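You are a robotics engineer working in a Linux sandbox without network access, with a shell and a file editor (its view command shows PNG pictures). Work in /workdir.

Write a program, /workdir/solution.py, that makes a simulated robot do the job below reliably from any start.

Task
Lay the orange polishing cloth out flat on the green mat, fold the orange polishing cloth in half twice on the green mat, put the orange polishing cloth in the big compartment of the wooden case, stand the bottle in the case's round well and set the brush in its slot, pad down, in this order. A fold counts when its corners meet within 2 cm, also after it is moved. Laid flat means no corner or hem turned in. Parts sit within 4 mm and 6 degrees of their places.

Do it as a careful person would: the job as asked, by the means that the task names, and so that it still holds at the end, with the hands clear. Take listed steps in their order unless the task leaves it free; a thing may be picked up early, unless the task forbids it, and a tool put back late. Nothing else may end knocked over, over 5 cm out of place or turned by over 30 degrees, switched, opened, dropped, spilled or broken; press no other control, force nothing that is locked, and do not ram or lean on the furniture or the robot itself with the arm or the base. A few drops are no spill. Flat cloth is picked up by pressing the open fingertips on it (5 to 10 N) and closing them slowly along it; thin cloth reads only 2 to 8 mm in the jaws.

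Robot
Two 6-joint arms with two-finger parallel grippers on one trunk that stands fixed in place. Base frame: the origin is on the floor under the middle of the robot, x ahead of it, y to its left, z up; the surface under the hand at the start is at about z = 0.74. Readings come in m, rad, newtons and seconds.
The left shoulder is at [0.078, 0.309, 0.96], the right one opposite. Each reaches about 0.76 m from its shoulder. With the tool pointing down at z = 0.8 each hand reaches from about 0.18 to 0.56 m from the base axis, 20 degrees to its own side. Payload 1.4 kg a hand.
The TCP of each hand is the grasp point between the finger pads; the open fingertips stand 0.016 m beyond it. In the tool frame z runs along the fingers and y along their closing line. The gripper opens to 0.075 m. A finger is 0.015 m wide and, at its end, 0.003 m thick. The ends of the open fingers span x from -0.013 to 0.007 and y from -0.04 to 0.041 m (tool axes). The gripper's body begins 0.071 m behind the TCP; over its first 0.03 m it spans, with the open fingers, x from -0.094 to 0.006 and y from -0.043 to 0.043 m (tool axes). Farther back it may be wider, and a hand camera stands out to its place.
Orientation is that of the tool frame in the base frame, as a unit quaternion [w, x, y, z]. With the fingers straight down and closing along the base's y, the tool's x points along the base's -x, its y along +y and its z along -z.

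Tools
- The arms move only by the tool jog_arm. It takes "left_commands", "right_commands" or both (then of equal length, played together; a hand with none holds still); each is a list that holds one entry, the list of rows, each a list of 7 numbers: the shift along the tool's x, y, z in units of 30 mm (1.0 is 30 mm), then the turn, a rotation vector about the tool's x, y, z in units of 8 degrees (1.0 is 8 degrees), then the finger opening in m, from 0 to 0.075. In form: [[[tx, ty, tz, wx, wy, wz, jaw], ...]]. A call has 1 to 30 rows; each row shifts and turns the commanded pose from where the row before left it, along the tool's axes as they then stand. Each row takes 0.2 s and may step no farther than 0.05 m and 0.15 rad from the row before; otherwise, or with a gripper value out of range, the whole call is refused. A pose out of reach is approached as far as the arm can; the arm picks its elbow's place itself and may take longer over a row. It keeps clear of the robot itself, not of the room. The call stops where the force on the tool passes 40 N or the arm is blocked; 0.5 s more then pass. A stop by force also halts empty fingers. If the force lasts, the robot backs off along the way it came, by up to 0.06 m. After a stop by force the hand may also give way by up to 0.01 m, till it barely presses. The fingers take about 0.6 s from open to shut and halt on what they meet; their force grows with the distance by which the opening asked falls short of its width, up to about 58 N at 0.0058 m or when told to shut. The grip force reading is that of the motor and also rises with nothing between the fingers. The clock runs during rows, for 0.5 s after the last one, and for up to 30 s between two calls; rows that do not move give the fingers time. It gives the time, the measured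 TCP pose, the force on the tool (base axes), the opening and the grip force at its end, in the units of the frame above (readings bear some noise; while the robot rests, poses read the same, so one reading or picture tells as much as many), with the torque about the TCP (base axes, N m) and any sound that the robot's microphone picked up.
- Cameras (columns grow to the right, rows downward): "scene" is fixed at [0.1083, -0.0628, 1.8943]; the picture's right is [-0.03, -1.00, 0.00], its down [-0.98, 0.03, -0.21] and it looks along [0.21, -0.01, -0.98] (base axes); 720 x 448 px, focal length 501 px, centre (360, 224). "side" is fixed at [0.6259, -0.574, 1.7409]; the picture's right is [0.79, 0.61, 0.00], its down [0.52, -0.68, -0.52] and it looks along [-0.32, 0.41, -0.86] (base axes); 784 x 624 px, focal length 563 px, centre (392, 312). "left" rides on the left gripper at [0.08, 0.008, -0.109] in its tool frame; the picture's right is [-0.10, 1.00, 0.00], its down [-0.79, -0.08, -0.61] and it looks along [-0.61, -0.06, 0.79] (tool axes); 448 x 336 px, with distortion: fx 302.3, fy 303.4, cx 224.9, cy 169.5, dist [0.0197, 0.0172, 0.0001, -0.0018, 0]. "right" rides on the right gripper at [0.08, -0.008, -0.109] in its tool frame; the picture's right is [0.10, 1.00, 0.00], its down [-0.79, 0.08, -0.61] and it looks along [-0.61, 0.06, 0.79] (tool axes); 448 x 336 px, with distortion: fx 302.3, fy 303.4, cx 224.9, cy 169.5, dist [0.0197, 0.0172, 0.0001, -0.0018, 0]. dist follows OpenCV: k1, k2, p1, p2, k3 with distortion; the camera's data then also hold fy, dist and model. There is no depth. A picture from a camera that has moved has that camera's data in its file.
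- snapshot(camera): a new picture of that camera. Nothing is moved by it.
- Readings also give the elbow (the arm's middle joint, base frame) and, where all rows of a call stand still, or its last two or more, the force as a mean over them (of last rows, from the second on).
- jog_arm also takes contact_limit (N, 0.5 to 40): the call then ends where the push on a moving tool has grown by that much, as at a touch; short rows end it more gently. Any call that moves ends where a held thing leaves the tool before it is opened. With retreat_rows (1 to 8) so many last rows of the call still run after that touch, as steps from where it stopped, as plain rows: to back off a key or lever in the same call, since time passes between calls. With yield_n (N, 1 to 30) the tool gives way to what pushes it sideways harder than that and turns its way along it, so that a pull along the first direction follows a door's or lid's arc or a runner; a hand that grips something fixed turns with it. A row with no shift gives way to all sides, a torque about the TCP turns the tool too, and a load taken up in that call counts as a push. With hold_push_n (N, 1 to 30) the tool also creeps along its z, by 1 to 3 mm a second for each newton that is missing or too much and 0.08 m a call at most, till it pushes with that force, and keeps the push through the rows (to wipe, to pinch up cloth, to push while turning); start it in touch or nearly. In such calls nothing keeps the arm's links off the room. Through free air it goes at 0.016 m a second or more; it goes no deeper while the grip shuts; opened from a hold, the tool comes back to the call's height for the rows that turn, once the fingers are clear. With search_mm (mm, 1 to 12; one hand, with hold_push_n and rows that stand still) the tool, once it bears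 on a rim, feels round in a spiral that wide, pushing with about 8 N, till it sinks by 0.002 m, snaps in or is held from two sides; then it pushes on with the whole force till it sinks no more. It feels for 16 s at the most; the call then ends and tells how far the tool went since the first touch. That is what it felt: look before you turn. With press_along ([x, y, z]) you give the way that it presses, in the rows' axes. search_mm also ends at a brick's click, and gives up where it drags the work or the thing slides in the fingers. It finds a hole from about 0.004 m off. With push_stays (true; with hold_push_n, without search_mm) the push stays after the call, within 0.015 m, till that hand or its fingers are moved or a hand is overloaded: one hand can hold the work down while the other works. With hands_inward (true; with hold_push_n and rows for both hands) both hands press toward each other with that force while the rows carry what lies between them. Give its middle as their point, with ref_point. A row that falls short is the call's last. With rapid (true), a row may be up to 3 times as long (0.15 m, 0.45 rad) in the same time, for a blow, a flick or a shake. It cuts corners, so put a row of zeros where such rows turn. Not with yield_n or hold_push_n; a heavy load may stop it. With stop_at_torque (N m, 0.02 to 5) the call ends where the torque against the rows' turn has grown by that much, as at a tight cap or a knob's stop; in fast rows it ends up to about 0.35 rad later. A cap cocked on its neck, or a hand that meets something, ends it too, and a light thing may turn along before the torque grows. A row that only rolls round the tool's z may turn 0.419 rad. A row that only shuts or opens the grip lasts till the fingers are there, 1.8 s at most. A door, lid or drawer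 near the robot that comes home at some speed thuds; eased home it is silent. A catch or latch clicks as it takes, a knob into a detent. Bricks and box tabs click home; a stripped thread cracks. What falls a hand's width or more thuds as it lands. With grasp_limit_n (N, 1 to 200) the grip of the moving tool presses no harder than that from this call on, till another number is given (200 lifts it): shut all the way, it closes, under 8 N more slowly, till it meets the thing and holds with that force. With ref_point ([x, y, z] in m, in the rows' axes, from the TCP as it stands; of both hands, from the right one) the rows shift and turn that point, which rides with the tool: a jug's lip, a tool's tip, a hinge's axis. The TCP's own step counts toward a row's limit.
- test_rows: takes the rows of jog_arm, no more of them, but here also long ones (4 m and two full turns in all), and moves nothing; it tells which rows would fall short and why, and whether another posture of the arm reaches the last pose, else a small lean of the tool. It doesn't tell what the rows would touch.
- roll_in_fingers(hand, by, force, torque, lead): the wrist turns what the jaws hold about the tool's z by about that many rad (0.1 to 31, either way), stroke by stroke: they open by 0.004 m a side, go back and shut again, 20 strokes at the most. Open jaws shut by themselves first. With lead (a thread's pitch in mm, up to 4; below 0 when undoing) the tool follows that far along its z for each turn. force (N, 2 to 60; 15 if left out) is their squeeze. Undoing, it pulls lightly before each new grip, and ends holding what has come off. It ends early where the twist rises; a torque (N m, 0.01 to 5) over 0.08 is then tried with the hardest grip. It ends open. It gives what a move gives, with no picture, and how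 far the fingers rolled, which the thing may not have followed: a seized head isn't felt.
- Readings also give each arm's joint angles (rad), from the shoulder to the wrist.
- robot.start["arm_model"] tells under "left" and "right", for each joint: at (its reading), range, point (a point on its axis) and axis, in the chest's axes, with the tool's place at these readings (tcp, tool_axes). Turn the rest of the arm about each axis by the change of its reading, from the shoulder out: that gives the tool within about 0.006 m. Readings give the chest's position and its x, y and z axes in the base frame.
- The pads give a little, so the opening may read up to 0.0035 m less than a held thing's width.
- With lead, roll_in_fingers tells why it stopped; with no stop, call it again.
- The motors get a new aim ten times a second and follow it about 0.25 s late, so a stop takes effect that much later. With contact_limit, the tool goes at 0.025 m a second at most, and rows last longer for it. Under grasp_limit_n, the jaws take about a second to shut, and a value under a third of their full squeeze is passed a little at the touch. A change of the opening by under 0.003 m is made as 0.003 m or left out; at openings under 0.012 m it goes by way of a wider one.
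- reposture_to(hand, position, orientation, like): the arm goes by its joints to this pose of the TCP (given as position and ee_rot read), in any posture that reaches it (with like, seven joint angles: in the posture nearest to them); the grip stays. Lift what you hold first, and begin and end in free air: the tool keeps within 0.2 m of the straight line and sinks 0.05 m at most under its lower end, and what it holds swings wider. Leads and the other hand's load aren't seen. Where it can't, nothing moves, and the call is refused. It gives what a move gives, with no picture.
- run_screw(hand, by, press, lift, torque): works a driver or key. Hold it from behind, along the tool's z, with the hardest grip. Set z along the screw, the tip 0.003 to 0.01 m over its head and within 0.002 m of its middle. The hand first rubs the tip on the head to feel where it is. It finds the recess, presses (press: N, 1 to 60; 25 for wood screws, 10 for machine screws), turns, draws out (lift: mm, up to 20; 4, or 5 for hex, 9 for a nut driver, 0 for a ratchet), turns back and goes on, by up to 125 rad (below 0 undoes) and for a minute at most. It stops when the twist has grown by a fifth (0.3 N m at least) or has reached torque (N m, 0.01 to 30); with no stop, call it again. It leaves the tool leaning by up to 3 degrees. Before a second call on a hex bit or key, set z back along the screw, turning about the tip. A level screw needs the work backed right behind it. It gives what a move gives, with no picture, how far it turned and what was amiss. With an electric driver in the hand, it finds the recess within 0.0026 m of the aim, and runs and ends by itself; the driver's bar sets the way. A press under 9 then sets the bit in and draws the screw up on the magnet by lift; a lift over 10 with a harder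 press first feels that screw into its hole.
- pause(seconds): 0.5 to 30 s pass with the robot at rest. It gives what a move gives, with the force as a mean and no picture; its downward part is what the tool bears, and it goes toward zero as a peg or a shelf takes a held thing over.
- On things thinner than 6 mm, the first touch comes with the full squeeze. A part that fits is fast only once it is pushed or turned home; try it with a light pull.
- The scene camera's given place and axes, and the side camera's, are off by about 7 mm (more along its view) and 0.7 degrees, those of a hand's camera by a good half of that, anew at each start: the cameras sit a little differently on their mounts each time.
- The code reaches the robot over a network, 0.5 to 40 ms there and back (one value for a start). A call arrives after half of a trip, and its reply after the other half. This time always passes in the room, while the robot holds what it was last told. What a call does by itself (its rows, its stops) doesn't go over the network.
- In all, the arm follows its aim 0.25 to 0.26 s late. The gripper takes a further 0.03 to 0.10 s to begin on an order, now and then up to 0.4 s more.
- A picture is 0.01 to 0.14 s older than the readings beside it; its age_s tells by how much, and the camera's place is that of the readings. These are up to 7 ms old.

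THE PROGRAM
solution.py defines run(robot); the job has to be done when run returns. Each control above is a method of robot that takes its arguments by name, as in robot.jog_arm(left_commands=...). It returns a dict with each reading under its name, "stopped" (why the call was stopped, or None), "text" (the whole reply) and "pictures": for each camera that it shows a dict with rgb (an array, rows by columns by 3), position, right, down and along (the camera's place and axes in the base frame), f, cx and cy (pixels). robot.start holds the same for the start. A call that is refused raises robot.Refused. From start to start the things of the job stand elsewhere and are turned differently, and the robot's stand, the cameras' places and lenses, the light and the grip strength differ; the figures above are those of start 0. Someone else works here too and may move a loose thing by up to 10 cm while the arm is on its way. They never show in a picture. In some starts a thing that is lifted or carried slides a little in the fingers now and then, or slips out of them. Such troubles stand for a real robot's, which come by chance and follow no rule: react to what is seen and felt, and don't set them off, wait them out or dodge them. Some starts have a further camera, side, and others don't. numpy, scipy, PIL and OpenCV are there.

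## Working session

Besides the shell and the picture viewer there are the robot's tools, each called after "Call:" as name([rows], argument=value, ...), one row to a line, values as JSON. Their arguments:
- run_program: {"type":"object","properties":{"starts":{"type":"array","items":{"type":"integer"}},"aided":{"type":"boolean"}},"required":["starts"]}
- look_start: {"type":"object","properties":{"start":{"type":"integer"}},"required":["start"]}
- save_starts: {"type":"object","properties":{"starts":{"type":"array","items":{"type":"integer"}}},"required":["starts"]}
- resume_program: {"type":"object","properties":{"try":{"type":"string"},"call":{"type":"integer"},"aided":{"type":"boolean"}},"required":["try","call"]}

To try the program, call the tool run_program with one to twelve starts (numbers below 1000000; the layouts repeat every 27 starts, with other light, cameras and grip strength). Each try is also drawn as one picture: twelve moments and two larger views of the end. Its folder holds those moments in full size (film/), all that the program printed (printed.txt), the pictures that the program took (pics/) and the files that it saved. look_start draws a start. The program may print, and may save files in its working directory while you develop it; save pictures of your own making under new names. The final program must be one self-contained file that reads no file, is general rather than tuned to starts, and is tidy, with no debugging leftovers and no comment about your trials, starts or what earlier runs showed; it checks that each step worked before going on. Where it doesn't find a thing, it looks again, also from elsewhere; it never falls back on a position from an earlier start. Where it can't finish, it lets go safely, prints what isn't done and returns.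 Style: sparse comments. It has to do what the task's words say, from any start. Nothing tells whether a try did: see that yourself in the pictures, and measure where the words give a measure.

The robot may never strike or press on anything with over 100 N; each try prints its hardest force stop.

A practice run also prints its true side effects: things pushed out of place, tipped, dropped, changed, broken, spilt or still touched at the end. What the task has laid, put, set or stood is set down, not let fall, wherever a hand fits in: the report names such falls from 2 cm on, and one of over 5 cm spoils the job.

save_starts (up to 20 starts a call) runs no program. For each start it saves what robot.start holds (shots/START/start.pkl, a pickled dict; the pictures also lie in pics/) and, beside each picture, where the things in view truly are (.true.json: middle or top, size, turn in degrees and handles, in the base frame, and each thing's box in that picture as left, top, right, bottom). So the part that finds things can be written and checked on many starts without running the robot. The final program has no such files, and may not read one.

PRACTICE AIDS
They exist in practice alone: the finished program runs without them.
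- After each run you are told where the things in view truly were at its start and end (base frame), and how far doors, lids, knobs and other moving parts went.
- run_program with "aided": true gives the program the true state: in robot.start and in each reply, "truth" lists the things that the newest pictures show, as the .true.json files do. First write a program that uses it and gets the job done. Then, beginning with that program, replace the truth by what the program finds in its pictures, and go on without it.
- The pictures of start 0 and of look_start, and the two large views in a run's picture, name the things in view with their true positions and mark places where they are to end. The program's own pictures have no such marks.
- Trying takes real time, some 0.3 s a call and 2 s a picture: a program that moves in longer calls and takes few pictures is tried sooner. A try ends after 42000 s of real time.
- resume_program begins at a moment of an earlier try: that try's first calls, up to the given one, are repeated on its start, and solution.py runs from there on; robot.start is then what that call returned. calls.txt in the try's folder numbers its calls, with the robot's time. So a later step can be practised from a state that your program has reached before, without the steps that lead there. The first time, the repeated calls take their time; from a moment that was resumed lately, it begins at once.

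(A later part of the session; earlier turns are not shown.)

Call:
run_program(starts=[2,4,9,10,12,27,28,30,34,35,47,48], aided=true)

```text
start 2: the program ran to its end; ended at 316 s after 201 calls; force stops 0; side effects: none; picture: runs/195_start2/film.png
truly, at the start (base frame, m): orange polishing cloth middle [0.508, -0.236, 0.757], its own corners [[0.471, -0.146, 0.741], [0.516, -0.216, 0.741], [0.597, -0.288, 0.741], [0.5, -0.174, 0.776]], 23% lying open; green mat top [0.525, -0.005, 0.74], turned -90.0 degrees; big compartment of the wooden case top [0.485, 0.348, 0.75], turned -90.0 degrees; cleaner bottle middle [0.54, 0.547, 0.789], turned 124.0 degrees; record brush middle [0.449, 0.482, 0.76], turned -81.0 degrees; cleaning job tray middle [0.485, 0.36, 0.747], turned -90.0 degrees; wooden case middle [0.485, 0.318, 0.758], turned -90.0 degrees
truly, at the end (base frame, m): orange polishing cloth middle [0.487, 0.345, 0.754], its own corners [[0.551, 0.283, 0.759], [0.54, 0.28, 0.751], [0.535, 0.28, 0.751], [0.532, 0.277, 0.752]], 28% lying open; green mat top [0.525, -0.005, 0.74], turned -90.0 degrees; big compartment of the wooden case top [0.485, 0.348, 0.75], turned -90.0 degrees; cleaner bottle middle [0.54, 0.547, 0.789], turned 124.0 degrees; record brush middle [0.449, 0.482, 0.76], turned -81.0 degrees; wooden case middle [0.485, 0.318, 0.758], turned -90.0 degrees; cleaning job tray middle [0.485, 0.36, 0.747], turned -90.0 degrees; channel one fader middle [0.485, -0.647, 0.789], slid to 0.0 (shut 0.0, open 0.07); channel two fader middle [0.481, -0.678, 0.789], slid to 0.008 (shut 0.0, open 0.07); channel three fader middle [0.466, -0.704, 0.789], slid to 0.004 (shut 0.0, open 0.07); channel four fader middle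 [0.451, -0.731, 0.789], slid to 0.0 (shut 0.0, open 0.07); channel five fader middle [0.447, -0.762, 0.789], slid to 0.008 (shut 0.0, open 0.07); channel six fader middle [0.432, -0.788, 0.789], slid to 0.004 (shut 0.0, open 0.07)
truly, parts that move: channel one fader slides from 0 (shut) to 70 (open) mm: 0 at the start, 0 to 0 on the way, 0 at the end; channel two fader slides from 0 (shut) to 70 (open) mm: 8 at the start, 8 to 8 on the way, 8 at the end; channel three fader slides from 0 (shut) to 70 (open) mm: 4 at the start, 4 to 4 on the way, 4 at the end; channel four fader slides from 0 (shut) to 70 (open) mm: 0 at the start, 0 to 0 on the way, 0 at the end; channel five fader slides from 0 (shut) to 70 (open) mm: 8 at the start, 8 to 8 on the way, 8 at the end; channel six fader slides from 0 (shut) to 70 (open) mm: 4 at the start, 4 to 4 on the way, 4 at the end

start 4: the program ran to its end; ended at 481 s after 316 calls; force stops 0; side effects: care cloth is still touched; picture: runs/195_start4/film.png
truly, at the start (base frame, m): orange polishing cloth middle [0.378, -0.489, 0.755], its own corners [[0.387, -0.373, 0.741], [0.389, -0.451, 0.741], [0.441, -0.556, 0.741], [0.405, -0.584, 0.741]], 24% lying open; green mat top [0.475, -0.155, 0.74], turned -90.0 degrees; big compartment of the wooden case top [0.435, 0.198, 0.75], turned -90.0 degrees; cleaner bottle middle [0.5, 0.448, 0.789], turned -172.0 degrees; record brush middle [0.399, 0.332, 0.76], turned -81.0 degrees; cleaning job tray middle [0.435, 0.21, 0.747], turned -90.0 degrees; wooden case middle [0.435, 0.168, 0.758], turned -90.0 degrees
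truly, at the end (base frame, m): orange polishing cloth middle [0.374, 0.015, 1.009], its own corners [[0.428, 0.023, 0.897], [0.396, 0.007, 1.074], [0.437, -0.021, 0.917], [0.375, -0.023, 1.121]], 14% lying open; green mat top [0.475, -0.155, 0.74], turned -90.0 degrees; big compartment of the wooden case top [0.435, 0.198, 0.75], turned -90.0 degrees; cleaner bottle middle [0.5, 0.448, 0.789], turned -172.0 degrees; record brush middle [0.399, 0.332, 0.76], turned -81.0 degrees; cleaning job tray middle [0.435, 0.21, 0.747], turned -90.0 degrees; wooden case middle [0.435, 0.168, 0.758], turned -90.0 degrees
truly, parts that move: channel one fader slides from 0 (shut) to 70 (open) mm: 0 at the start, 0 to 0 on the way, 0 at the end; channel two fader slides from 0 (shut) to 70 (open) mm: 8 at the start, 8 to 8 on the way, 8 at the end; channel three fader slides from 0 (shut) to 70 (open) mm: 4 at the start, 4 to 4 on the way, 4 at the end; channel four fader slides from 0 (shut) to 70 (open) mm: 0 at the start, 0 to 0 on the way, 0 at the end; channel five fader slides from 0 (shut) to 70 (open) mm: 8 at the start, 8 to 8 on the way, 8 at the end; channel six fader slides from 0 (shut) to 70 (open) mm: 4 at the start, 4 to 4 on the way, 4 at the end; effect fader slides from 0 (shut) to 70 (open) mm: 0 at the start, 0 to 0 on the way, 0 at the end; rack amplifier master knob turns from -135 (shut) to 135 (open) degrees: 60 at the start, 60 to 60 on the way, 60 at the end

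start 9: the program ran to its end; ended at 481 s after 308 calls; force stops 1, the hardest at 40 N; side effects: care cloth is still touched; picture: runs/195_start9/film.png
truly, at the start (base frame, m): orange polishing cloth middle [0.479, -0.374, 0.756], its own corners [[0.497, -0.263, 0.741], [0.505, -0.345, 0.741], [0.541, -0.465, 0.741], [0.406, -0.353, 0.741]], 30% lying open; green mat top [0.525, -0.105, 0.74], turned -90.0 degrees; big compartment of the wooden case top [0.485, 0.248, 0.75], turned -90.0 degrees; cleaner bottle middle [0.486, 0.496, 0.789], turned -94.0 degrees; record brush middle [0.449, 0.382, 0.76], turned -81.0 degrees; cleaning job tray middle [0.485, 0.26, 0.747], turned -90.0 degrees; wooden case middle [0.485, 0.218, 0.758], turned -90.0 degrees
truly, at the end (base frame, m): orange polishing cloth middle [0.531, -0.076, 0.875], its own corners [[0.527, -0.213, 0.768], [0.519, -0.197, 0.947], [0.523, 0.051, 0.941], [0.551, 0.033, 0.759]], 18% lying open; green mat top [0.525, -0.105, 0.74], turned -90.0 degrees; big compartment of the wooden case top [0.485, 0.248, 0.75], turned -90.0 degrees; cleaner bottle middle [0.486, 0.496, 0.789], turned -94.0 degrees; record brush middle [0.449, 0.382, 0.76], turned -81.0 degrees; wooden case middle [0.485, 0.218, 0.758], turned -90.0 degrees; cleaning job tray middle [0.485, 0.26, 0.747], turned -90.0 degrees
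truly, parts that move: channel one fader slides from 0 (shut) to 70 (open) mm: 0 at the start, 0 to 0 on the way, 0 at the end; channel two fader slides from 0 (shut) to 70 (open) mm: 8 at the start, 8 to 8 on the way, 8 at the end

start 10: the program ran to its end; ended at 353 s after 203 calls; force stops 1, the hardest at 41 N; side effects: none; picture: runs/195_start10/film.png
truly, at the start (base frame, m): orange polishing cloth middle [0.471, -0.449, 0.757], its own corners [[0.434, -0.355, 0.741], [0.466, -0.429, 0.741], [0.555, -0.503, 0.741], [0.5, -0.4, 0.745]], 27% lying open; green mat top [0.475, -0.105, 0.74], turned -90.0 degrees; big compartment of the wooden case top [0.435, 0.248, 0.75], turned -90.0 degrees; cleaner bottle middle [0.495, 0.382, 0.794], turned -75.0 degrees; record brush middle [0.399, 0.382, 0.76], turned -81.0 degrees; cleaning job tray middle [0.435, 0.26, 0.747], turned -90.0 degrees; wooden case middle [0.435, 0.218, 0.758], turned -90.0 degrees
truly, at the end (base frame, m): orange polishing cloth middle [0.41, -0.108, 0.742], its own corners [[0.373, -0.251, 0.741], [0.374, -0.238, 0.742], [0.329, 0.013, 0.746], [0.332, 0.005, 0.742]], 52% lying open; green mat top [0.475, -0.105, 0.74], turned -90.0 degrees; big compartment of the wooden case top [0.435, 0.248, 0.75], turned -90.0 degrees; cleaner bottle middle [0.495, 0.382, 0.794], turned -75.0 degrees; record brush middle [0.399, 0.382, 0.76], turned -81.0 degrees; cleaning job tray middle [0.435, 0.26, 0.747], turned -90.0 degrees; wooden case middle [0.435, 0.218, 0.758], turned -90.0 degrees; channel one fader middle [0.434, -0.747, 0.789], slid to 0.0 (shut 0.0, open 0.07); channel two fader middle [0.431, -0.778, 0.789], slid to 0.008 (shut 0.0, open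 0.07)
truly, parts that move: channel one fader slides from 0 (shut) to 70 (open) mm: 0 at the start, 0 to 0 on the way, 0 at the end; channel two fader slides from 0 (shut) to 70 (open) mm: 8 at the start, 8 to 8 on the way, 8 at the end; channel three fader slides from 0 (shut) to 70 (open) mm: 4 at the start, 4 to 4 on the way, 4 at the end

start 12: the program ran to its end; ended at 311 s after 201 calls; force stops 0; side effects: none; picture: runs/195_start12/film.png
truly, at the start (base frame, m): orange polishing cloth middle [0.416, -0.271, 0.757], its own corners [[0.419, -0.165, 0.741], [0.415, -0.247, 0.741], [0.467, -0.361, 0.741], [0.456, -0.253, 0.741]], 25% lying open; green mat top [0.475, -0.005, 0.74], turned -90.0 degrees; big compartment of the wooden case top [0.435, 0.348, 0.75], turned -90.0 degrees; cleaner bottle middle [0.472, 0.583, 0.789], turned -25.0 degrees; record brush middle [0.399, 0.482, 0.76], turned -81.0 degrees; cleaning job tray middle [0.435, 0.36, 0.747], turned -90.0 degrees; wooden case middle [0.435, 0.318, 0.758], turned -90.0 degrees
truly, at the end (base frame, m): orange polishing cloth middle [0.435, 0.335, 0.753], its own corners [[0.488, 0.265, 0.758], [0.482, 0.279, 0.752], [0.507, 0.289, 0.751], [0.486, 0.267, 0.759]], 29% lying open; green mat top [0.475, -0.005, 0.74], turned -90.0 degrees; big compartment of the wooden case top [0.435, 0.348, 0.75], turned -90.0 degrees; cleaner bottle middle [0.472, 0.583, 0.789], turned -25.0 degrees; record brush middle [0.399, 0.482, 0.76], turned -81.0 degrees; wooden case middle [0.435, 0.318, 0.758], turned -90.0 degrees; cleaning job tray middle [0.435, 0.36, 0.747], turned -90.0 degrees; channel one fader middle [0.435, -0.647, 0.789], slid to 0.0 (shut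 0.0, open 0.07); channel two fader middle [0.431, -0.678, 0.789], slid to 0.008 (shut 0.0, open 0.07); channel three fader middle [0.416, -0.705, 0.789], slid to 0.004 (shut 0.0, open 0.07); channel four fader middle [0.401, -0.731, 0.789], slid to 0.0 (shut 0.0, open 0.07); channel five fader middle [0.397, -0.762, 0.789], slid to 0.008 (shut 0.0, open 0.07); channel six fader middle [0.382, -0.788, 0.789], slid to 0.004 (shut 0.0, open 0.07)
truly, parts that move: channel one fader slides from 0 (shut) to 70 (open) mm: 0 at the start, 0 to 0 on the way, 0 at the end; channel two fader slides from 0 (shut) to 70 (open) mm: 8 at the start, 8 to 8 on the way, 8 at the end; channel three fader slides from 0 (shut) to 70 (open) mm: 4 at the start, 4 to 4 on the way, 4 at the end; channel four fader slides from 0 (shut) to 70 (open) mm: 0 at the start, 0 to 0 on the way, 0 at the end; channel five fader slides from 0 (shut) to 70 (open) mm: 8 at the start, 8 to 8 on the way, 8 at the end; channel six fader slides from 0 (shut) to 70 (open) mm: 4 at the start, 4 to 4 on the way, 4 at the end; effect fader slides from 0 (shut) to 70 (open) mm: 0 at the start, 0 to 0 on the way, 0 at the end

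start 27: the program ran to its end; ended at 480 s after 297 calls; force stops 0; side effects: none; picture: runs/195_start27/film.png
truly, at the start (base frame, m): orange polishing cloth middle [0.447, -0.444, 0.756], its own corners [[0.411, -0.342, 0.741], [0.452, -0.416, 0.741], [0.53, -0.51, 0.741], [0.487, -0.414, 0.741]], 26% lying open; green mat top [0.475, -0.155, 0.74], turned -90.0 degrees; big compartment of the wooden case top [0.435, 0.198, 0.75], turned -90.0 degrees; cleaner bottle middle [0.5, 0.435, 0.789], turned -43.0 degrees; record brush middle [0.399, 0.332, 0.76], turned -81.0 degrees; cleaning job tray middle [0.435, 0.21, 0.747], turned -90.0 degrees; wooden case middle [0.435, 0.168, 0.758], turned -90.0 degrees
truly, at the end (base frame, m): orange polishing cloth middle [0.415, -0.061, 0.744], its own corners [[0.358, 0.042, 0.742], [0.353, -0.181, 0.741], [0.354, -0.184, 0.741], [0.358, 0.041, 0.746]], 46% lying open; green mat top [0.475, -0.155, 0.74], turned -90.0 degrees; big compartment of the wooden case top [0.435, 0.198, 0.75], turned -90.0 degrees; cleaner bottle middle [0.5, 0.435, 0.789], turned -43.0 degrees; record brush middle [0.399, 0.332, 0.76], turned -81.0 degrees; cleaning job tray middle [0.435, 0.21, 0.747], turned -90.0 degrees; wooden case middle [0.435, 0.168, 0.758], turned -90.0 degrees; channel one fader middle [0.434, -0.797, 0.789], slid to 0.0 (shut 0.0, open 0.07)
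truly, parts that move: channel one fader slides from 0 (shut) to 70 (open) mm: 0 at the start, 0 to 0 on the way, 0 at the end; channel two fader slides from 0 (shut) to 70 (open) mm: 8 at the start, 8 to 8 on the way, 8 at the end; channel three fader slides from 0 (shut) to 70 (open) mm: 4 at the start, 4 to 4 on the way, 4 at the end; channel four fader slides from 0 (shut) to 70 (open) mm: 0 at the start, 0 to 0 on the way, 0 at the end

start 28: the program ran to its end; ended at 248 s after 182 calls; force stops 0; side effects: none; picture: runs/195_start28/film.png
truly, at the start (base frame, m): orange polishing cloth middle [0.497, -0.466, 0.757], its own corners [[0.425, -0.378, 0.741], [0.483, -0.442, 0.741], [0.597, -0.46, 0.741], [0.466, -0.53, 0.741]], 27% lying open; green mat top [0.525, -0.155, 0.74], turned -90.0 degrees; big compartment of the wooden case top [0.485, 0.198, 0.75], turned -90.0 degrees; cleaner bottle middle [0.554, 0.421, 0.789], turned 162.0 degrees; record brush middle [0.449, 0.332, 0.76], turned -81.0 degrees; cleaning job tray middle [0.485, 0.21, 0.747], turned -90.0 degrees; wooden case middle [0.485, 0.168, 0.758], turned -90.0 degrees
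truly, at the end (base frame, m): orange polishing cloth middle [0.464, -0.121, 0.743], its own corners [[0.395, 0.008, 0.741], [0.4, -0.006, 0.741], [0.417, -0.254, 0.741], [0.406, -0.247, 0.741]], 51% lying open; green mat top [0.525, -0.155, 0.74], turned -90.0 degrees; big compartment of the wooden case top [0.485, 0.198, 0.75], turned -90.0 degrees; cleaner bottle middle [0.554, 0.421, 0.789], turned 162.0 degrees; record brush middle [0.449, 0.332, 0.76], turned -81.0 degrees; cleaning job tray middle [0.485, 0.21, 0.747], turned -90.0 degrees; wooden case middle [0.485, 0.168, 0.758], turned -90.0 degrees
truly, parts that move: channel one fader slides from 0 (shut) to 70 (open) mm: 0 at the start, 0 to 0 on the way, 0 at the end; channel two fader slides from 0 (shut) to 70 (open) mm: 8 at the start, 8 to 8 on the way, 8 at the end; channel three fader slides from 0 (shut) to 70 (open) mm: 4 at the start, 4 to 4 on the way, 4 at the end; channel four fader slides from 0 (shut) to 70 (open) mm: 0 at the start, 0 to 0 on the way, 0 at the end; channel five fader slides from 0 (shut) to 70 (open) mm: 8 at the start, 8 to 8 on the way, 8 at the end

start 30: the program ran to its end; ended at 347 s after 237 calls; force stops 0; side effects: none; picture: runs/195_start30/film.png
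truly, at the start (base frame, m): orange polishing cloth middle [0.541, -0.464, 0.759], its own corners [[0.508, -0.372, 0.741], [0.549, -0.44, 0.741], [0.622, -0.532, 0.741], [0.56, -0.426, 0.76]], 24% lying open; green mat top [0.525, -0.155, 0.74], turned -90.0 degrees; big compartment of the wooden case top [0.485, 0.198, 0.75], turned -90.0 degrees; cleaner bottle middle [0.576, 0.42, 0.789], turned 148.0 degrees; record brush middle [0.449, 0.332, 0.76], turned -81.0 degrees; cleaning job tray middle [0.485, 0.21, 0.747], turned -90.0 degrees; wooden case middle [0.485, 0.168, 0.758], turned -90.0 degrees
truly, at the end (base frame, m): orange polishing cloth middle [0.491, 0.184, 0.754], its own corners [[0.545, 0.115, 0.761], [0.541, 0.115, 0.751], [0.557, 0.132, 0.751], [0.552, 0.134, 0.756]], 27% lying open; green mat top [0.525, -0.155, 0.74], turned -90.0 degrees; big compartment of the wooden case top [0.485, 0.198, 0.75], turned -90.0 degrees; cleaner bottle middle [0.576, 0.42, 0.789], turned 148.0 degrees; record brush middle [0.449, 0.332, 0.76], turned -81.0 degrees; wooden case middle [0.485, 0.168, 0.758], turned -90.0 degrees; cleaning job tray middle [0.485, 0.21, 0.747], turned -90.0 degrees
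truly, parts that move: channel one fader slides from 0 (shut) to 70 (open) mm: 0 at the start, 0 to 0 on the way, 0 at the end; channel two fader slides from 0 (shut) to 70 (open) mm: 8 at the start, 8 to 8 on the way, 8 at the end; channel three fader slides from 0 (shut) to 70 (open) mm: 4 at the start, 4 to 4 on the way, 4 at the end; channel four fader slides from 0 (shut) to 70 (open) mm: 0 at the start, 0 to 0 on the way, 0 at the end; channel five fader slides from 0 (shut) to 70 (open) mm: 8 at the start, 8 to 8 on the way, 8 at the end; channel six fader slides from 0 (shut) to 70 (open) mm: 4 at the start, 4 to 4 on the way, 4 at the end; effect fader slides from 0 (shut) to 70 (open) mm: 0 at the start, 0 to 0 on the way, 0 at the end

start 34: the program ran to its end; ended at 323 s after 202 calls; force stops 0; side effects: none; picture: runs/195_start34/film.png
truly, at the start (base frame, m): orange polishing cloth middle [0.47, -0.497, 0.753], its own corners [[0.458, -0.385, 0.741], [0.485, -0.473, 0.741], [0.568, -0.554, 0.741], [0.371, -0.53, 0.741]], 36% lying open; green mat top [0.525, -0.155, 0.74], turned -90.0 degrees; big compartment of the wooden case top [0.485, 0.198, 0.75], turned -90.0 degrees; cleaner bottle middle [0.528, 0.438, 0.789], turned 37.0 degrees; record brush middle [0.449, 0.332, 0.76], turned -81.0 degrees; cleaning job tray middle [0.485, 0.21, 0.747], turned -90.0 degrees; wooden case middle [0.485, 0.168, 0.758], turned -90.0 degrees
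truly, at the end (base frame, m): orange polishing cloth middle [0.44, -0.09, 0.742], its own corners [[0.392, -0.228, 0.741], [0.373, 0.025, 0.741], [0.374, 0.041, 0.745], [0.404, -0.2, 0.743]], 52% lying open; green mat top [0.525, -0.155, 0.74], turned -90.0 degrees; big compartment of the wooden case top [0.485, 0.198, 0.75], turned -90.0 degrees; cleaner bottle middle [0.528, 0.438, 0.789], turned 37.0 degrees; record brush middle [0.449, 0.332, 0.76], turned -81.0 degrees; cleaning job tray middle [0.485, 0.21, 0.747], turned -90.0 degrees; wooden case middle [0.485, 0.168, 0.758], turned -90.0 degrees
truly, parts that move: channel one fader slides from 0 (shut) to 70 (open) mm: 0 at the start, 0 to 0 on the way, 0 at the end; channel two fader slides from 0 (shut) to 70 (open) mm: 8 at the start, 8 to 8 on the way, 8 at the end; channel three fader slides from 0 (shut) to 70 (open) mm: 4 at the start, 4 to 4 on the way, 4 at the end; channel four fader slides from 0 (shut) to 70 (open) mm: 0 at the start, 0 to 0 on the way, 0 at the end; channel five fader slides from 0 (shut) to 70 (open) mm: 8 at the start, 8 to 8 on the way, 8 at the end; channel six fader slides from 0 (shut) to 70 (open) mm: 4 at the start, 4 to 4 on the way, 4 at the end; effect fader slides from 0 (shut) to 70 (open) mm: 0 at the start, 0 to 0 on the way, 0 at the end; rack amplifier power switch turns from -13 (shut) to 13 (open) degrees: -13 at the start, -13 to -13 on the way, -13 at the end

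start 35: the program ran to its end; ended at 258 s after 178 calls; force stops 0; side effects: none; picture: runs/195_start35/film.png
truly, at the start (base frame, m): orange polishing cloth middle [0.462, -0.385, 0.754], its own corners [[0.44, -0.281, 0.741], [0.469, -0.356, 0.741], [0.56, -0.476, 0.741], [0.374, -0.395, 0.741]], 35% lying open; green mat top [0.425, -0.055, 0.74], turned -90.0 degrees; big compartment of the wooden case top [0.385, 0.298, 0.75], turned -90.0 degrees; cleaner bottle middle [0.453, 0.543, 0.789], turned -13.0 degrees; record brush middle [0.349, 0.432, 0.76], turned -81.0 degrees; cleaning job tray middle [0.385, 0.31, 0.747], turned -90.0 degrees; wooden case middle [0.385, 0.268, 0.758], turned -90.0 degrees
truly, at the end (base frame, m): orange polishing cloth middle [0.413, -0.021, 0.743], its own corners [[0.355, 0.111, 0.746], [0.362, 0.102, 0.741], [0.352, -0.148, 0.741], [0.35, -0.146, 0.742]], 50% lying open; green mat top [0.425, -0.055, 0.74], turned -90.0 degrees; big compartment of the wooden case top [0.385, 0.298, 0.75], turned -90.0 degrees; cleaner bottle middle [0.453, 0.543, 0.789], turned -13.0 degrees; record brush middle [0.349, 0.432, 0.76], turned -81.0 degrees; cleaning job tray middle [0.385, 0.31, 0.747], turned -90.0 degrees; wooden case middle [0.385, 0.268, 0.758], turned -90.0 degrees; channel one fader middle [0.384, -0.697, 0.789], slid to 0.0 (shut 0.0, open 0.07); channel two fader middle [0.381, -0.728, 0.789], slid to 0.008 (shut 0.0, open 0.07); channel three fader middle [0.366, -0.755, 0.789], slid to 0.004 (shut 0.0, open 0.07); channel four fader middle [0.351, -0.781, 0.789], slid to 0.0 (shut 0.0, open 0.07); channel five fader middle [0.347, -0.812, 0.789], slid to 0.008 (shut 0.0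, open 0.07)
truly, parts that move: channel one fader slides from 0 (shut) to 70 (open) mm: 0 at the start, 0 to 0 on the way, 0 at the end; channel two fader slides from 0 (shut) to 70 (open) mm: 8 at the start, 8 to 8 on the way, 8 at the end; channel three fader slides from 0 (shut) to 70 (open) mm: 4 at the start, 4 to 4 on the way, 4 at the end; channel four fader slides from 0 (shut) to 70 (open) mm: 0 at the start, 0 to 0 on the way, 0 at the end; channel five fader slides from 0 (shut) to 70 (open) mm: 8 at the start, 8 to 8 on the way, 8 at the end; channel six fader slides from 0 (shut) to 70 (open) mm: 4 at the start, 4 to 4 on the way, 4 at the end; mixer effect knob turns from -135 (shut) to 135 (open) degrees: 10 at the start, 10 to 10 on the way, 10 at the end; effect fader slides from 0 (shut) to 70 (open) mm: 0 at the start, 0 to 0 on the way, 0 at the end

start 47: the program ran to its end; ended at 504 s after 332 calls; force stops 0; side effects: none; picture: runs/195_start47/film.png
truly, at the start (base frame, m): orange polishing cloth middle [0.439, -0.395, 0.749], its own corners [[0.407, -0.28, 0.741], [0.433, -0.361, 0.741], [0.535, -0.442, 0.739], [0.401, -0.453, 0.716]], 21% lying open; green mat top [0.425, -0.005, 0.74], turned -90.0 degrees; big compartment of the wooden case top [0.385, 0.348, 0.75], turned -90.0 degrees; cleaner bottle middle [0.468, 0.571, 0.789], turned 158.0 degrees; record brush middle [0.349, 0.482, 0.76], turned -81.0 degrees; cleaning job tray middle [0.385, 0.36, 0.747], turned -90.0 degrees; wooden case middle [0.385, 0.318, 0.758], turned -90.0 degrees
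truly, at the end (base frame, m): orange polishing cloth middle [0.392, 0.337, 0.753], its own corners [[0.452, 0.278, 0.751], [0.446, 0.275, 0.756], [0.451, 0.273, 0.758], [0.449, 0.28, 0.764]], 27% lying open; green mat top [0.425, -0.005, 0.74], turned -90.0 degrees; big compartment of the wooden case top [0.385, 0.348, 0.75], turned -90.0 degrees; cleaner bottle middle [0.468, 0.571, 0.789], turned 158.0 degrees; record brush middle [0.349, 0.482, 0.76], turned -81.0 degrees; wooden case middle [0.385, 0.318, 0.758], turned -90.0 degrees; cleaning job tray middle [0.385, 0.36, 0.747], turned -90.0 degrees; channel one fader middle [0.385, -0.647, 0.789], slid to 0.0 (shut 0.0, open 0.07); channel two fader middle [0.381, -0.678, 0.789], slid to 0.008 (shut 0.0, open 0.07); channel three fader middle [0.366, -0.705, 0.789], slid to 0.004 (shut 0.0, open 0.07); channel four fader middle [0.351, -0.731, 0.789], slid to 0.0 (shut 0.0, open 0.07); channel five fader middle [0.347, -0.762, 0.789], slid to 0.008 (shut 0.0, open 0.07)
truly, parts that move: channel one fader slides from 0 (shut) to 70 (open) mm: 0 at the start, 0 to 0 on the way, 0 at the end; channel two fader slides from 0 (shut) to 70 (open) mm: 8 at the start, 8 to 8 on the way, 8 at the end; channel three fader slides from 0 (shut) to 70 (open) mm: 4 at the start, 4 to 4 on the way, 4 at the end; channel four fader slides from 0 (shut) to 70 (open) mm: 0 at the start, 0 to 0 on the way, 0 at the end; channel five fader slides from 0 (shut) to 70 (open) mm: 8 at the start, 8 to 8 on the way, 8 at the end; channel six fader slides from 0 (shut) to 70 (open) mm: 4 at the start, 4 to 4 on the way, 4 at the end; effect fader slides from 0 (shut) to 70 (open) mm: 0 at the start, 0 to 0 on the way, 0 at the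 end

start 48: the program ran to its end; ended at 486 s after 320 calls; force stops 0; side effects: care cloth is still touched; picture: runs/195_start48/film.png
truly, at the start (base frame, m): orange polishing cloth middle [0.498, -0.327, 0.757], its own corners [[0.483, -0.223, 0.741], [0.485, -0.309, 0.741], [0.556, -0.415, 0.741], [0.536, -0.292, 0.741]], 26% lying open; green mat top [0.575, -0.055, 0.74], turned -90.0 degrees; big compartment of the wooden case top [0.535, 0.298, 0.75], turned -90.0 degrees; cleaner bottle middle [0.585, 0.518, 0.789], turned -89.0 degrees; record brush middle [0.499, 0.432, 0.76], turned -81.0 degrees; cleaning job tray middle [0.535, 0.31, 0.747], turned -90.0 degrees; wooden case middle [0.535, 0.268, 0.758], turned -90.0 degrees
truly, at the end (base frame, m): orange polishing cloth middle [0.569, -0.009, 0.749], its own corners [[0.535, -0.13, 0.741], [0.546, -0.078, 0.746], [0.534, 0.068, 0.769], [0.579, 0.08, 0.741]], 24% lying open; green mat top [0.575, -0.055, 0.74], turned -90.0 degrees; big compartment of the wooden case top [0.535, 0.298, 0.75], turned -90.0 degrees; cleaner bottle middle [0.585, 0.518, 0.789], turned -89.0 degrees; record brush middle [0.499, 0.432, 0.76], turned -81.0 degrees; wooden case middle [0.535, 0.268, 0.758], turned -90.0 degrees; cleaning job tray middle [0.535, 0.31, 0.747], turned -90.0 degrees; channel one fader middle [0.534, -0.698, 0.789], slid to 0.0 (shut 0.0, open 0.07)
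truly, parts that move: channel one fader slides from 0 (shut) to 70 (open) mm: 0 at the start, 0 to 0 on the way, 0 at the end; channel two fader slides from 0 (shut) to 70 (open) mm: 8 at the start, 8 to 8 on the way, 8 at the end
```

```bash
cd /workdir; python3 tools/rounds.py '195_*' | cut -c1-300; grep -h -E "PACKED|EXC" runs/195_*/log.txt | cut -c1-120
```

```text
195_start2 
     a.24@53
     R:c2~48/w22 =57 ~57 t26@70 L:c0~0/w23 <72 =76 ~76 h27 fo@93 R:c1~5/w22 <86 =83 ~84 h20 ly193 a1.03@129
     m2 m3 FLAT@136,202s
195_start4 
     a.26@53
     R:c2~1/w23 =52 ~54 t21@70 L:c1~36/w8 <54 =55 ~55 h29 fo@96 =52 ~52 t45@105 R:c0~15/w18 <49 =48 ~62 h29 fo@125 notoolL[-48,-210] =60 ~58 t24@135 L:c2~3/w21 <75 =78 ~79 h29 fo@160 R:c3~11/w31 R:c3~14/w26 R:c3~17/w23 <49 =47 ~46 h13 ly53 <46 =47 ~46 h13 a.31@212
     R:c1~18/w23 =52 ~50 t20@229 L:c2~27/w28 <65 =66 ~68 h16 fo@250 R:c0~9/w23 <53 =59 ~58 h23 ly55 <63 =64 ~65 h23 a.36@286
     R:c3~0/w0 R:c3~5/w21 =55 ~55 t17@311 notoolL[42,8] =52
195_start9 
     a.30@53
     R:c0~2/w28 =55 ~55 t25@71 L:c2~1/w23 <69 =70 ~72 h25 fo@94 R:c1~18/w20 <81 =78 ~78 h18 ly194 a1.02@130
     rl L:c2~4/w23 R:c1~0/w23 <85 =84 ~85 h23 ly188 a1.04@167
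     m12 m12 m13 rl L:c2~1/w17 R:c1~3/w20 <85 =84 ~85 h23 ly184 a1.04@218
     m12 m11 {a move was cut short} a1.04@235
     m11 m11 m13 rl L:c2~1/w20 R:c1~1/w23 <85 =85 ~85 h23 ly186 a1.04@286
     m11 m10 m11 rl L:c2~1/w23 R:c1~4/w20
195_start10 
     a.27@53
     R:c0~8/w19 =56 ~58 t26@71 L:c2~0/w23 <69 =73 ~75 h26 fo@93 R:c1~2/w23 <88 =87 ~89 h19 ly201 a1.04@129
     m5 m4 FLAT@136,203s
195_start12 
     a.25@53
     R:c0~8/w30 =59 ~57 t24@71 L:c2~1/w23 <66 =67 ~68 h24 fo@93 R:c1~8/w23 <75 =74 ~74 h19 ly176 a1.02@129
     m6 m3 FLAT@136,202s
195_start27 
     a.26@53
     R:c2~76/w28 =51 ~51 t27@70 L:c0~2/w25 <69 =71 ~70 h26 fo@92 R:c1~3/w19 <82 =80 ~83 h20 ly201 a1.02@128
     m14 m11 m11 FLIP L:c0~1/w22 R:c1~0/w22 <87 =87 ~87 h23 a.92@165
     m20 m26 m22 rl L:c3~13/w19 R:c2~1/w22 <86 =85 ~86 h22 ly189 a1.04@216
     m4 m4 FLAT@223,332s
195_start28 
     a.26@53
     R:c2~3/w22 =58 ~58 t29@70 L:c0~5/w23 <74 =75 ~75 h29 fo@92 R:c3~2/w18 <81 =81 ~83 h22 ly183 a1.03@129
     m5 m5 FLAT@136,186s
195_start30 
     a.25@53
     R:c2~71/w26 =56 ~55 t25@70 L:c0~3/w21 <68 =71 ~72 h26 fo@93 =59 ~59 t32@102 R:c2~2/w21 <78 =78 ~78 h29 fo@123 L:c3~1/w18 <80 =80 ~82 h21 ly193 a1.03@160
     m3 m3 FLAT@167,235s
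195_start34 
     a.38@53
     R:c3~1/w16 =35 ~36 t24@70 L:c1~8/w16 <51 =48 ~49 h24 fo@93 R:c0~14/w16 <63 =59 ~59 h17 ly176 a1.02@129
     m10 m5 m4 FLAT@143,198s
195_start35 
     a.36@53
     R:c2~0/w20 =61 ~63 t31@70 L:c0~0/w23 <77 =79 ~79 h30 fo@91 R:c3~1/w20 <84 =84 ~85 h20 ly202 a1.04@129
     m3 m4 FLAT@136,197s
195_start47 
     a.22@53
     R:c0~2/w21 =56 ~55 t29@71 L:c2~1/w23 <74 =75 ~76 h28 fo@93 R:c3~1/w28 R:c3~5/w28 R:c3~18/w28 <50 =47 ~46 h12 ly16 <47 =46 ~45 h12 a.28@145
     R:c0~4/w35 =51 ~50 t29@162 L:c2~1/w23 <67 =68 ~69 h27 fo@184 R:c1~14/w21 <73 =73 ~74 h18 ly164 <75 =76 ~76 h18 a.63@221
     rl L:c3~0/w23 R:c0~4/w18 <82 =81 ~82 h21 ly179 a1.03@260
     m5 m4 FLAT@267,398s
195_start48 
     a.25@53
     R:c0~12/w25 =45 ~45 t23@71 L:c2~0/w22 <64 =68 ~70 h25 fo@94 =71 ~66 t28@104 R:c0~27/w28 <68 =71 ~74 h28 fo@126 =61 ~60 t29@136 L:c2~3/w25 <70 =72 ~75 h28 fo@158 R:c1~1/w19 <62 =62 ~62 h21 ly76 <64 =66 ~65 h21 a.28@200
     R:c1~65/w19 =54 ~54 t23@217 L:c3~17/w19 <63 =67 ~65 h23 fo@242 =41 ~40 t23@253 R:c1~68/w19 <58 =60 ~59 h22 fo@275 L:c2~3/w22 <69 =67 ~68 h20 ly148 <70 =71 ~72 h20 a.25@313
    
EXC <run_path>.Setback: a move was cut short []
[201 311s] PACKED False 31/31 open 0.29 top 29 [[13,270,18],[7,284,12],[32,294,11],[11,272,19]] w [747, 252]
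[201 316s] PACKED True 20/21 open 0.28 top 36 [[28,288,19],[17,285,11],[12,285,11],[9,282,12]] w [749, 252]
EXC <run_path>.Setback: a move was cut short []
EXC <run_path>.Setback: a move was cut short []
[237 347s] PACKED False 23/23 open 0.27 top 40 [[20,270,21],[16,270,11],[32,287,11],[27,289,16]] w [749, 252]
EXC <run_path>.Setback: a move was cut short []
EXC <run_path>.Setback: a move was cut short []
EXC <run_path>.Failed: dev limit [('main', 2231), ('spread', 1328), ('take_tail', 1241), ('trail', 1129), ('shake', 1156
[332 504s] PACKED True 7/13 open 0.27 top 24 [[27,283,11],[21,280,16],[26,278,18],[24,285,24]] w [745, 252]
EXC <run_path>.Failed: dev limit [('main', 2231), ('spread', 1356), ('first_hold', 1221), ('take', 1092), ('pinch', 809)
EXC <run_path>.Failed: dev limit [('main', 2231), ('spread', 1353), ('relay', 1315), ('lay_flat', 1185), ('hang', 1163)]
```

```bash
cd /workdir && ls && ls src tools && wc -c src/*.py | tail -40
```

```text
pics
runs
shots
solution.py
src
src_bak_060
src_bak_108
src_bak_127
src_bak_128
src_bak_136
src_bak_161
src_bak_166
src_bak_184
src_bak_189
start0
tools
view
src:
a_core.py
b_hands.py
c_see.py
d_spread.py
dev.py
e_fold.py
exp1.py
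exp10.py
exp11.py
exp12.py
exp13.py
exp14.py
exp15.py
exp16.py
exp17.py
exp18.py
exp19.py
exp2.py
exp20.py
exp21.py
exp22.py
exp23.py
exp24.py
exp25.py
exp26.py
exp27.py
exp28.py
exp29.py
exp3.py
exp30.py
exp31.py
exp32.py
exp33.py
exp34.py
exp35.py
exp36.py
exp37.py
exp38.py
exp4.py
exp40.py
exp41.py
exp42.py
exp43.py
exp44.py
exp45.py
exp46.py
exp47.py
exp48.py
exp49.py
exp5.py
exp50.py
exp51.py
exp52.py
exp53.py
exp54.py
exp55.py
exp56.py
exp57.py
exp58.py
exp59.py
exp6.py
exp60.py
exp61.py
exp62.py
exp63.py
exp64.py
exp65.py
exp66.py
exp7.py
exp70.py
exp71.py
exp72.py
exp73.py
exp74.py
exp75.py
exp76.py
exp77.py
exp78.py
exp79.py
exp8.py
exp80.py
exp81.py
exp82.py
exp83.py
exp84.py
exp85.py
exp86.py
exp87.py
exp9.py
exp_cal.py
f_things.py
full.py
g_stow.py
h_run.py
k.py
kin0.py
old_fold.py
x_book.py
x_flip.py
x_trial.py
x_util.py

tools:
both.sh
build.py
cal10.py
cal11.py
cal12.py
cal13.py
cal14.py
cal15.py
cal16.py
cal17.py
cal9.py
calfit.py
calfit2.py
calfit3.py
calfit4.py
caseortho.py
cl.py
coarse.py
col.py
colfit.py
crop.py
down.txt
drawshape.py
dry.py
dry0.py
dry2.py
dry3.py
dry4.py
ed.py
edges.py
f1.py
f2.py
fittest.py
flat.txt
fp.py
jaws.py
k1.py
k2.py
kp.py
last.sh
lg.sh
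lib.py
lying.py
mid.py
near.py
off.py
ortho.py
ov.py
over.py
overview.py
poses.py
raw.py
ridge.txt
rounds.py
seq.py
shapefit.py
side.py
square.txt
story.py
strip.txt
sum.sh
t1.py
t2.py
t3.py
t4.py
t5.py
t6.py
tile.py
tips.py
tips2.py
v.sh
zoom.py
zz.py
  1357 src/exp61.py
  1582 src/exp62.py
   738 src/exp63.py
   165 src/exp64.py
  1118 src/exp65.py
  1095 src/exp66.py
  1553 src/exp7.py
  3859 src/exp70.py
  2792 src/exp71.py
   680 src/exp72.py
  3524 src/exp73.py
   137 src/exp74.py
   338 src/exp75.py
  2380 src/exp76.py
  2137 src/exp77.py
  1174 src/exp78.py
  1205 src/exp79.py
   164 src/exp8.py
  2791 src/exp80.py
  1883 src/exp81.py
  1068 src/exp82.py
   514 src/exp83.py
   854 src/exp84.py
   394 src/exp85.py
   240 src/exp86.py
   447 src/exp87.py
  3015 src/exp9.py
  2632 src/exp_cal.py
  9456 src/f_things.py
    76 src/full.py
 10119 src/g_stow.py
   979 src/h_run.py
  2926 src/k.py
  2031 src/kin0.py
  7868 src/old_fold.py
  3266 src/x_book.py
  2617 src/x_flip.py
  1865 src/x_trial.py
  2566 src/x_util.py
253007 total
```

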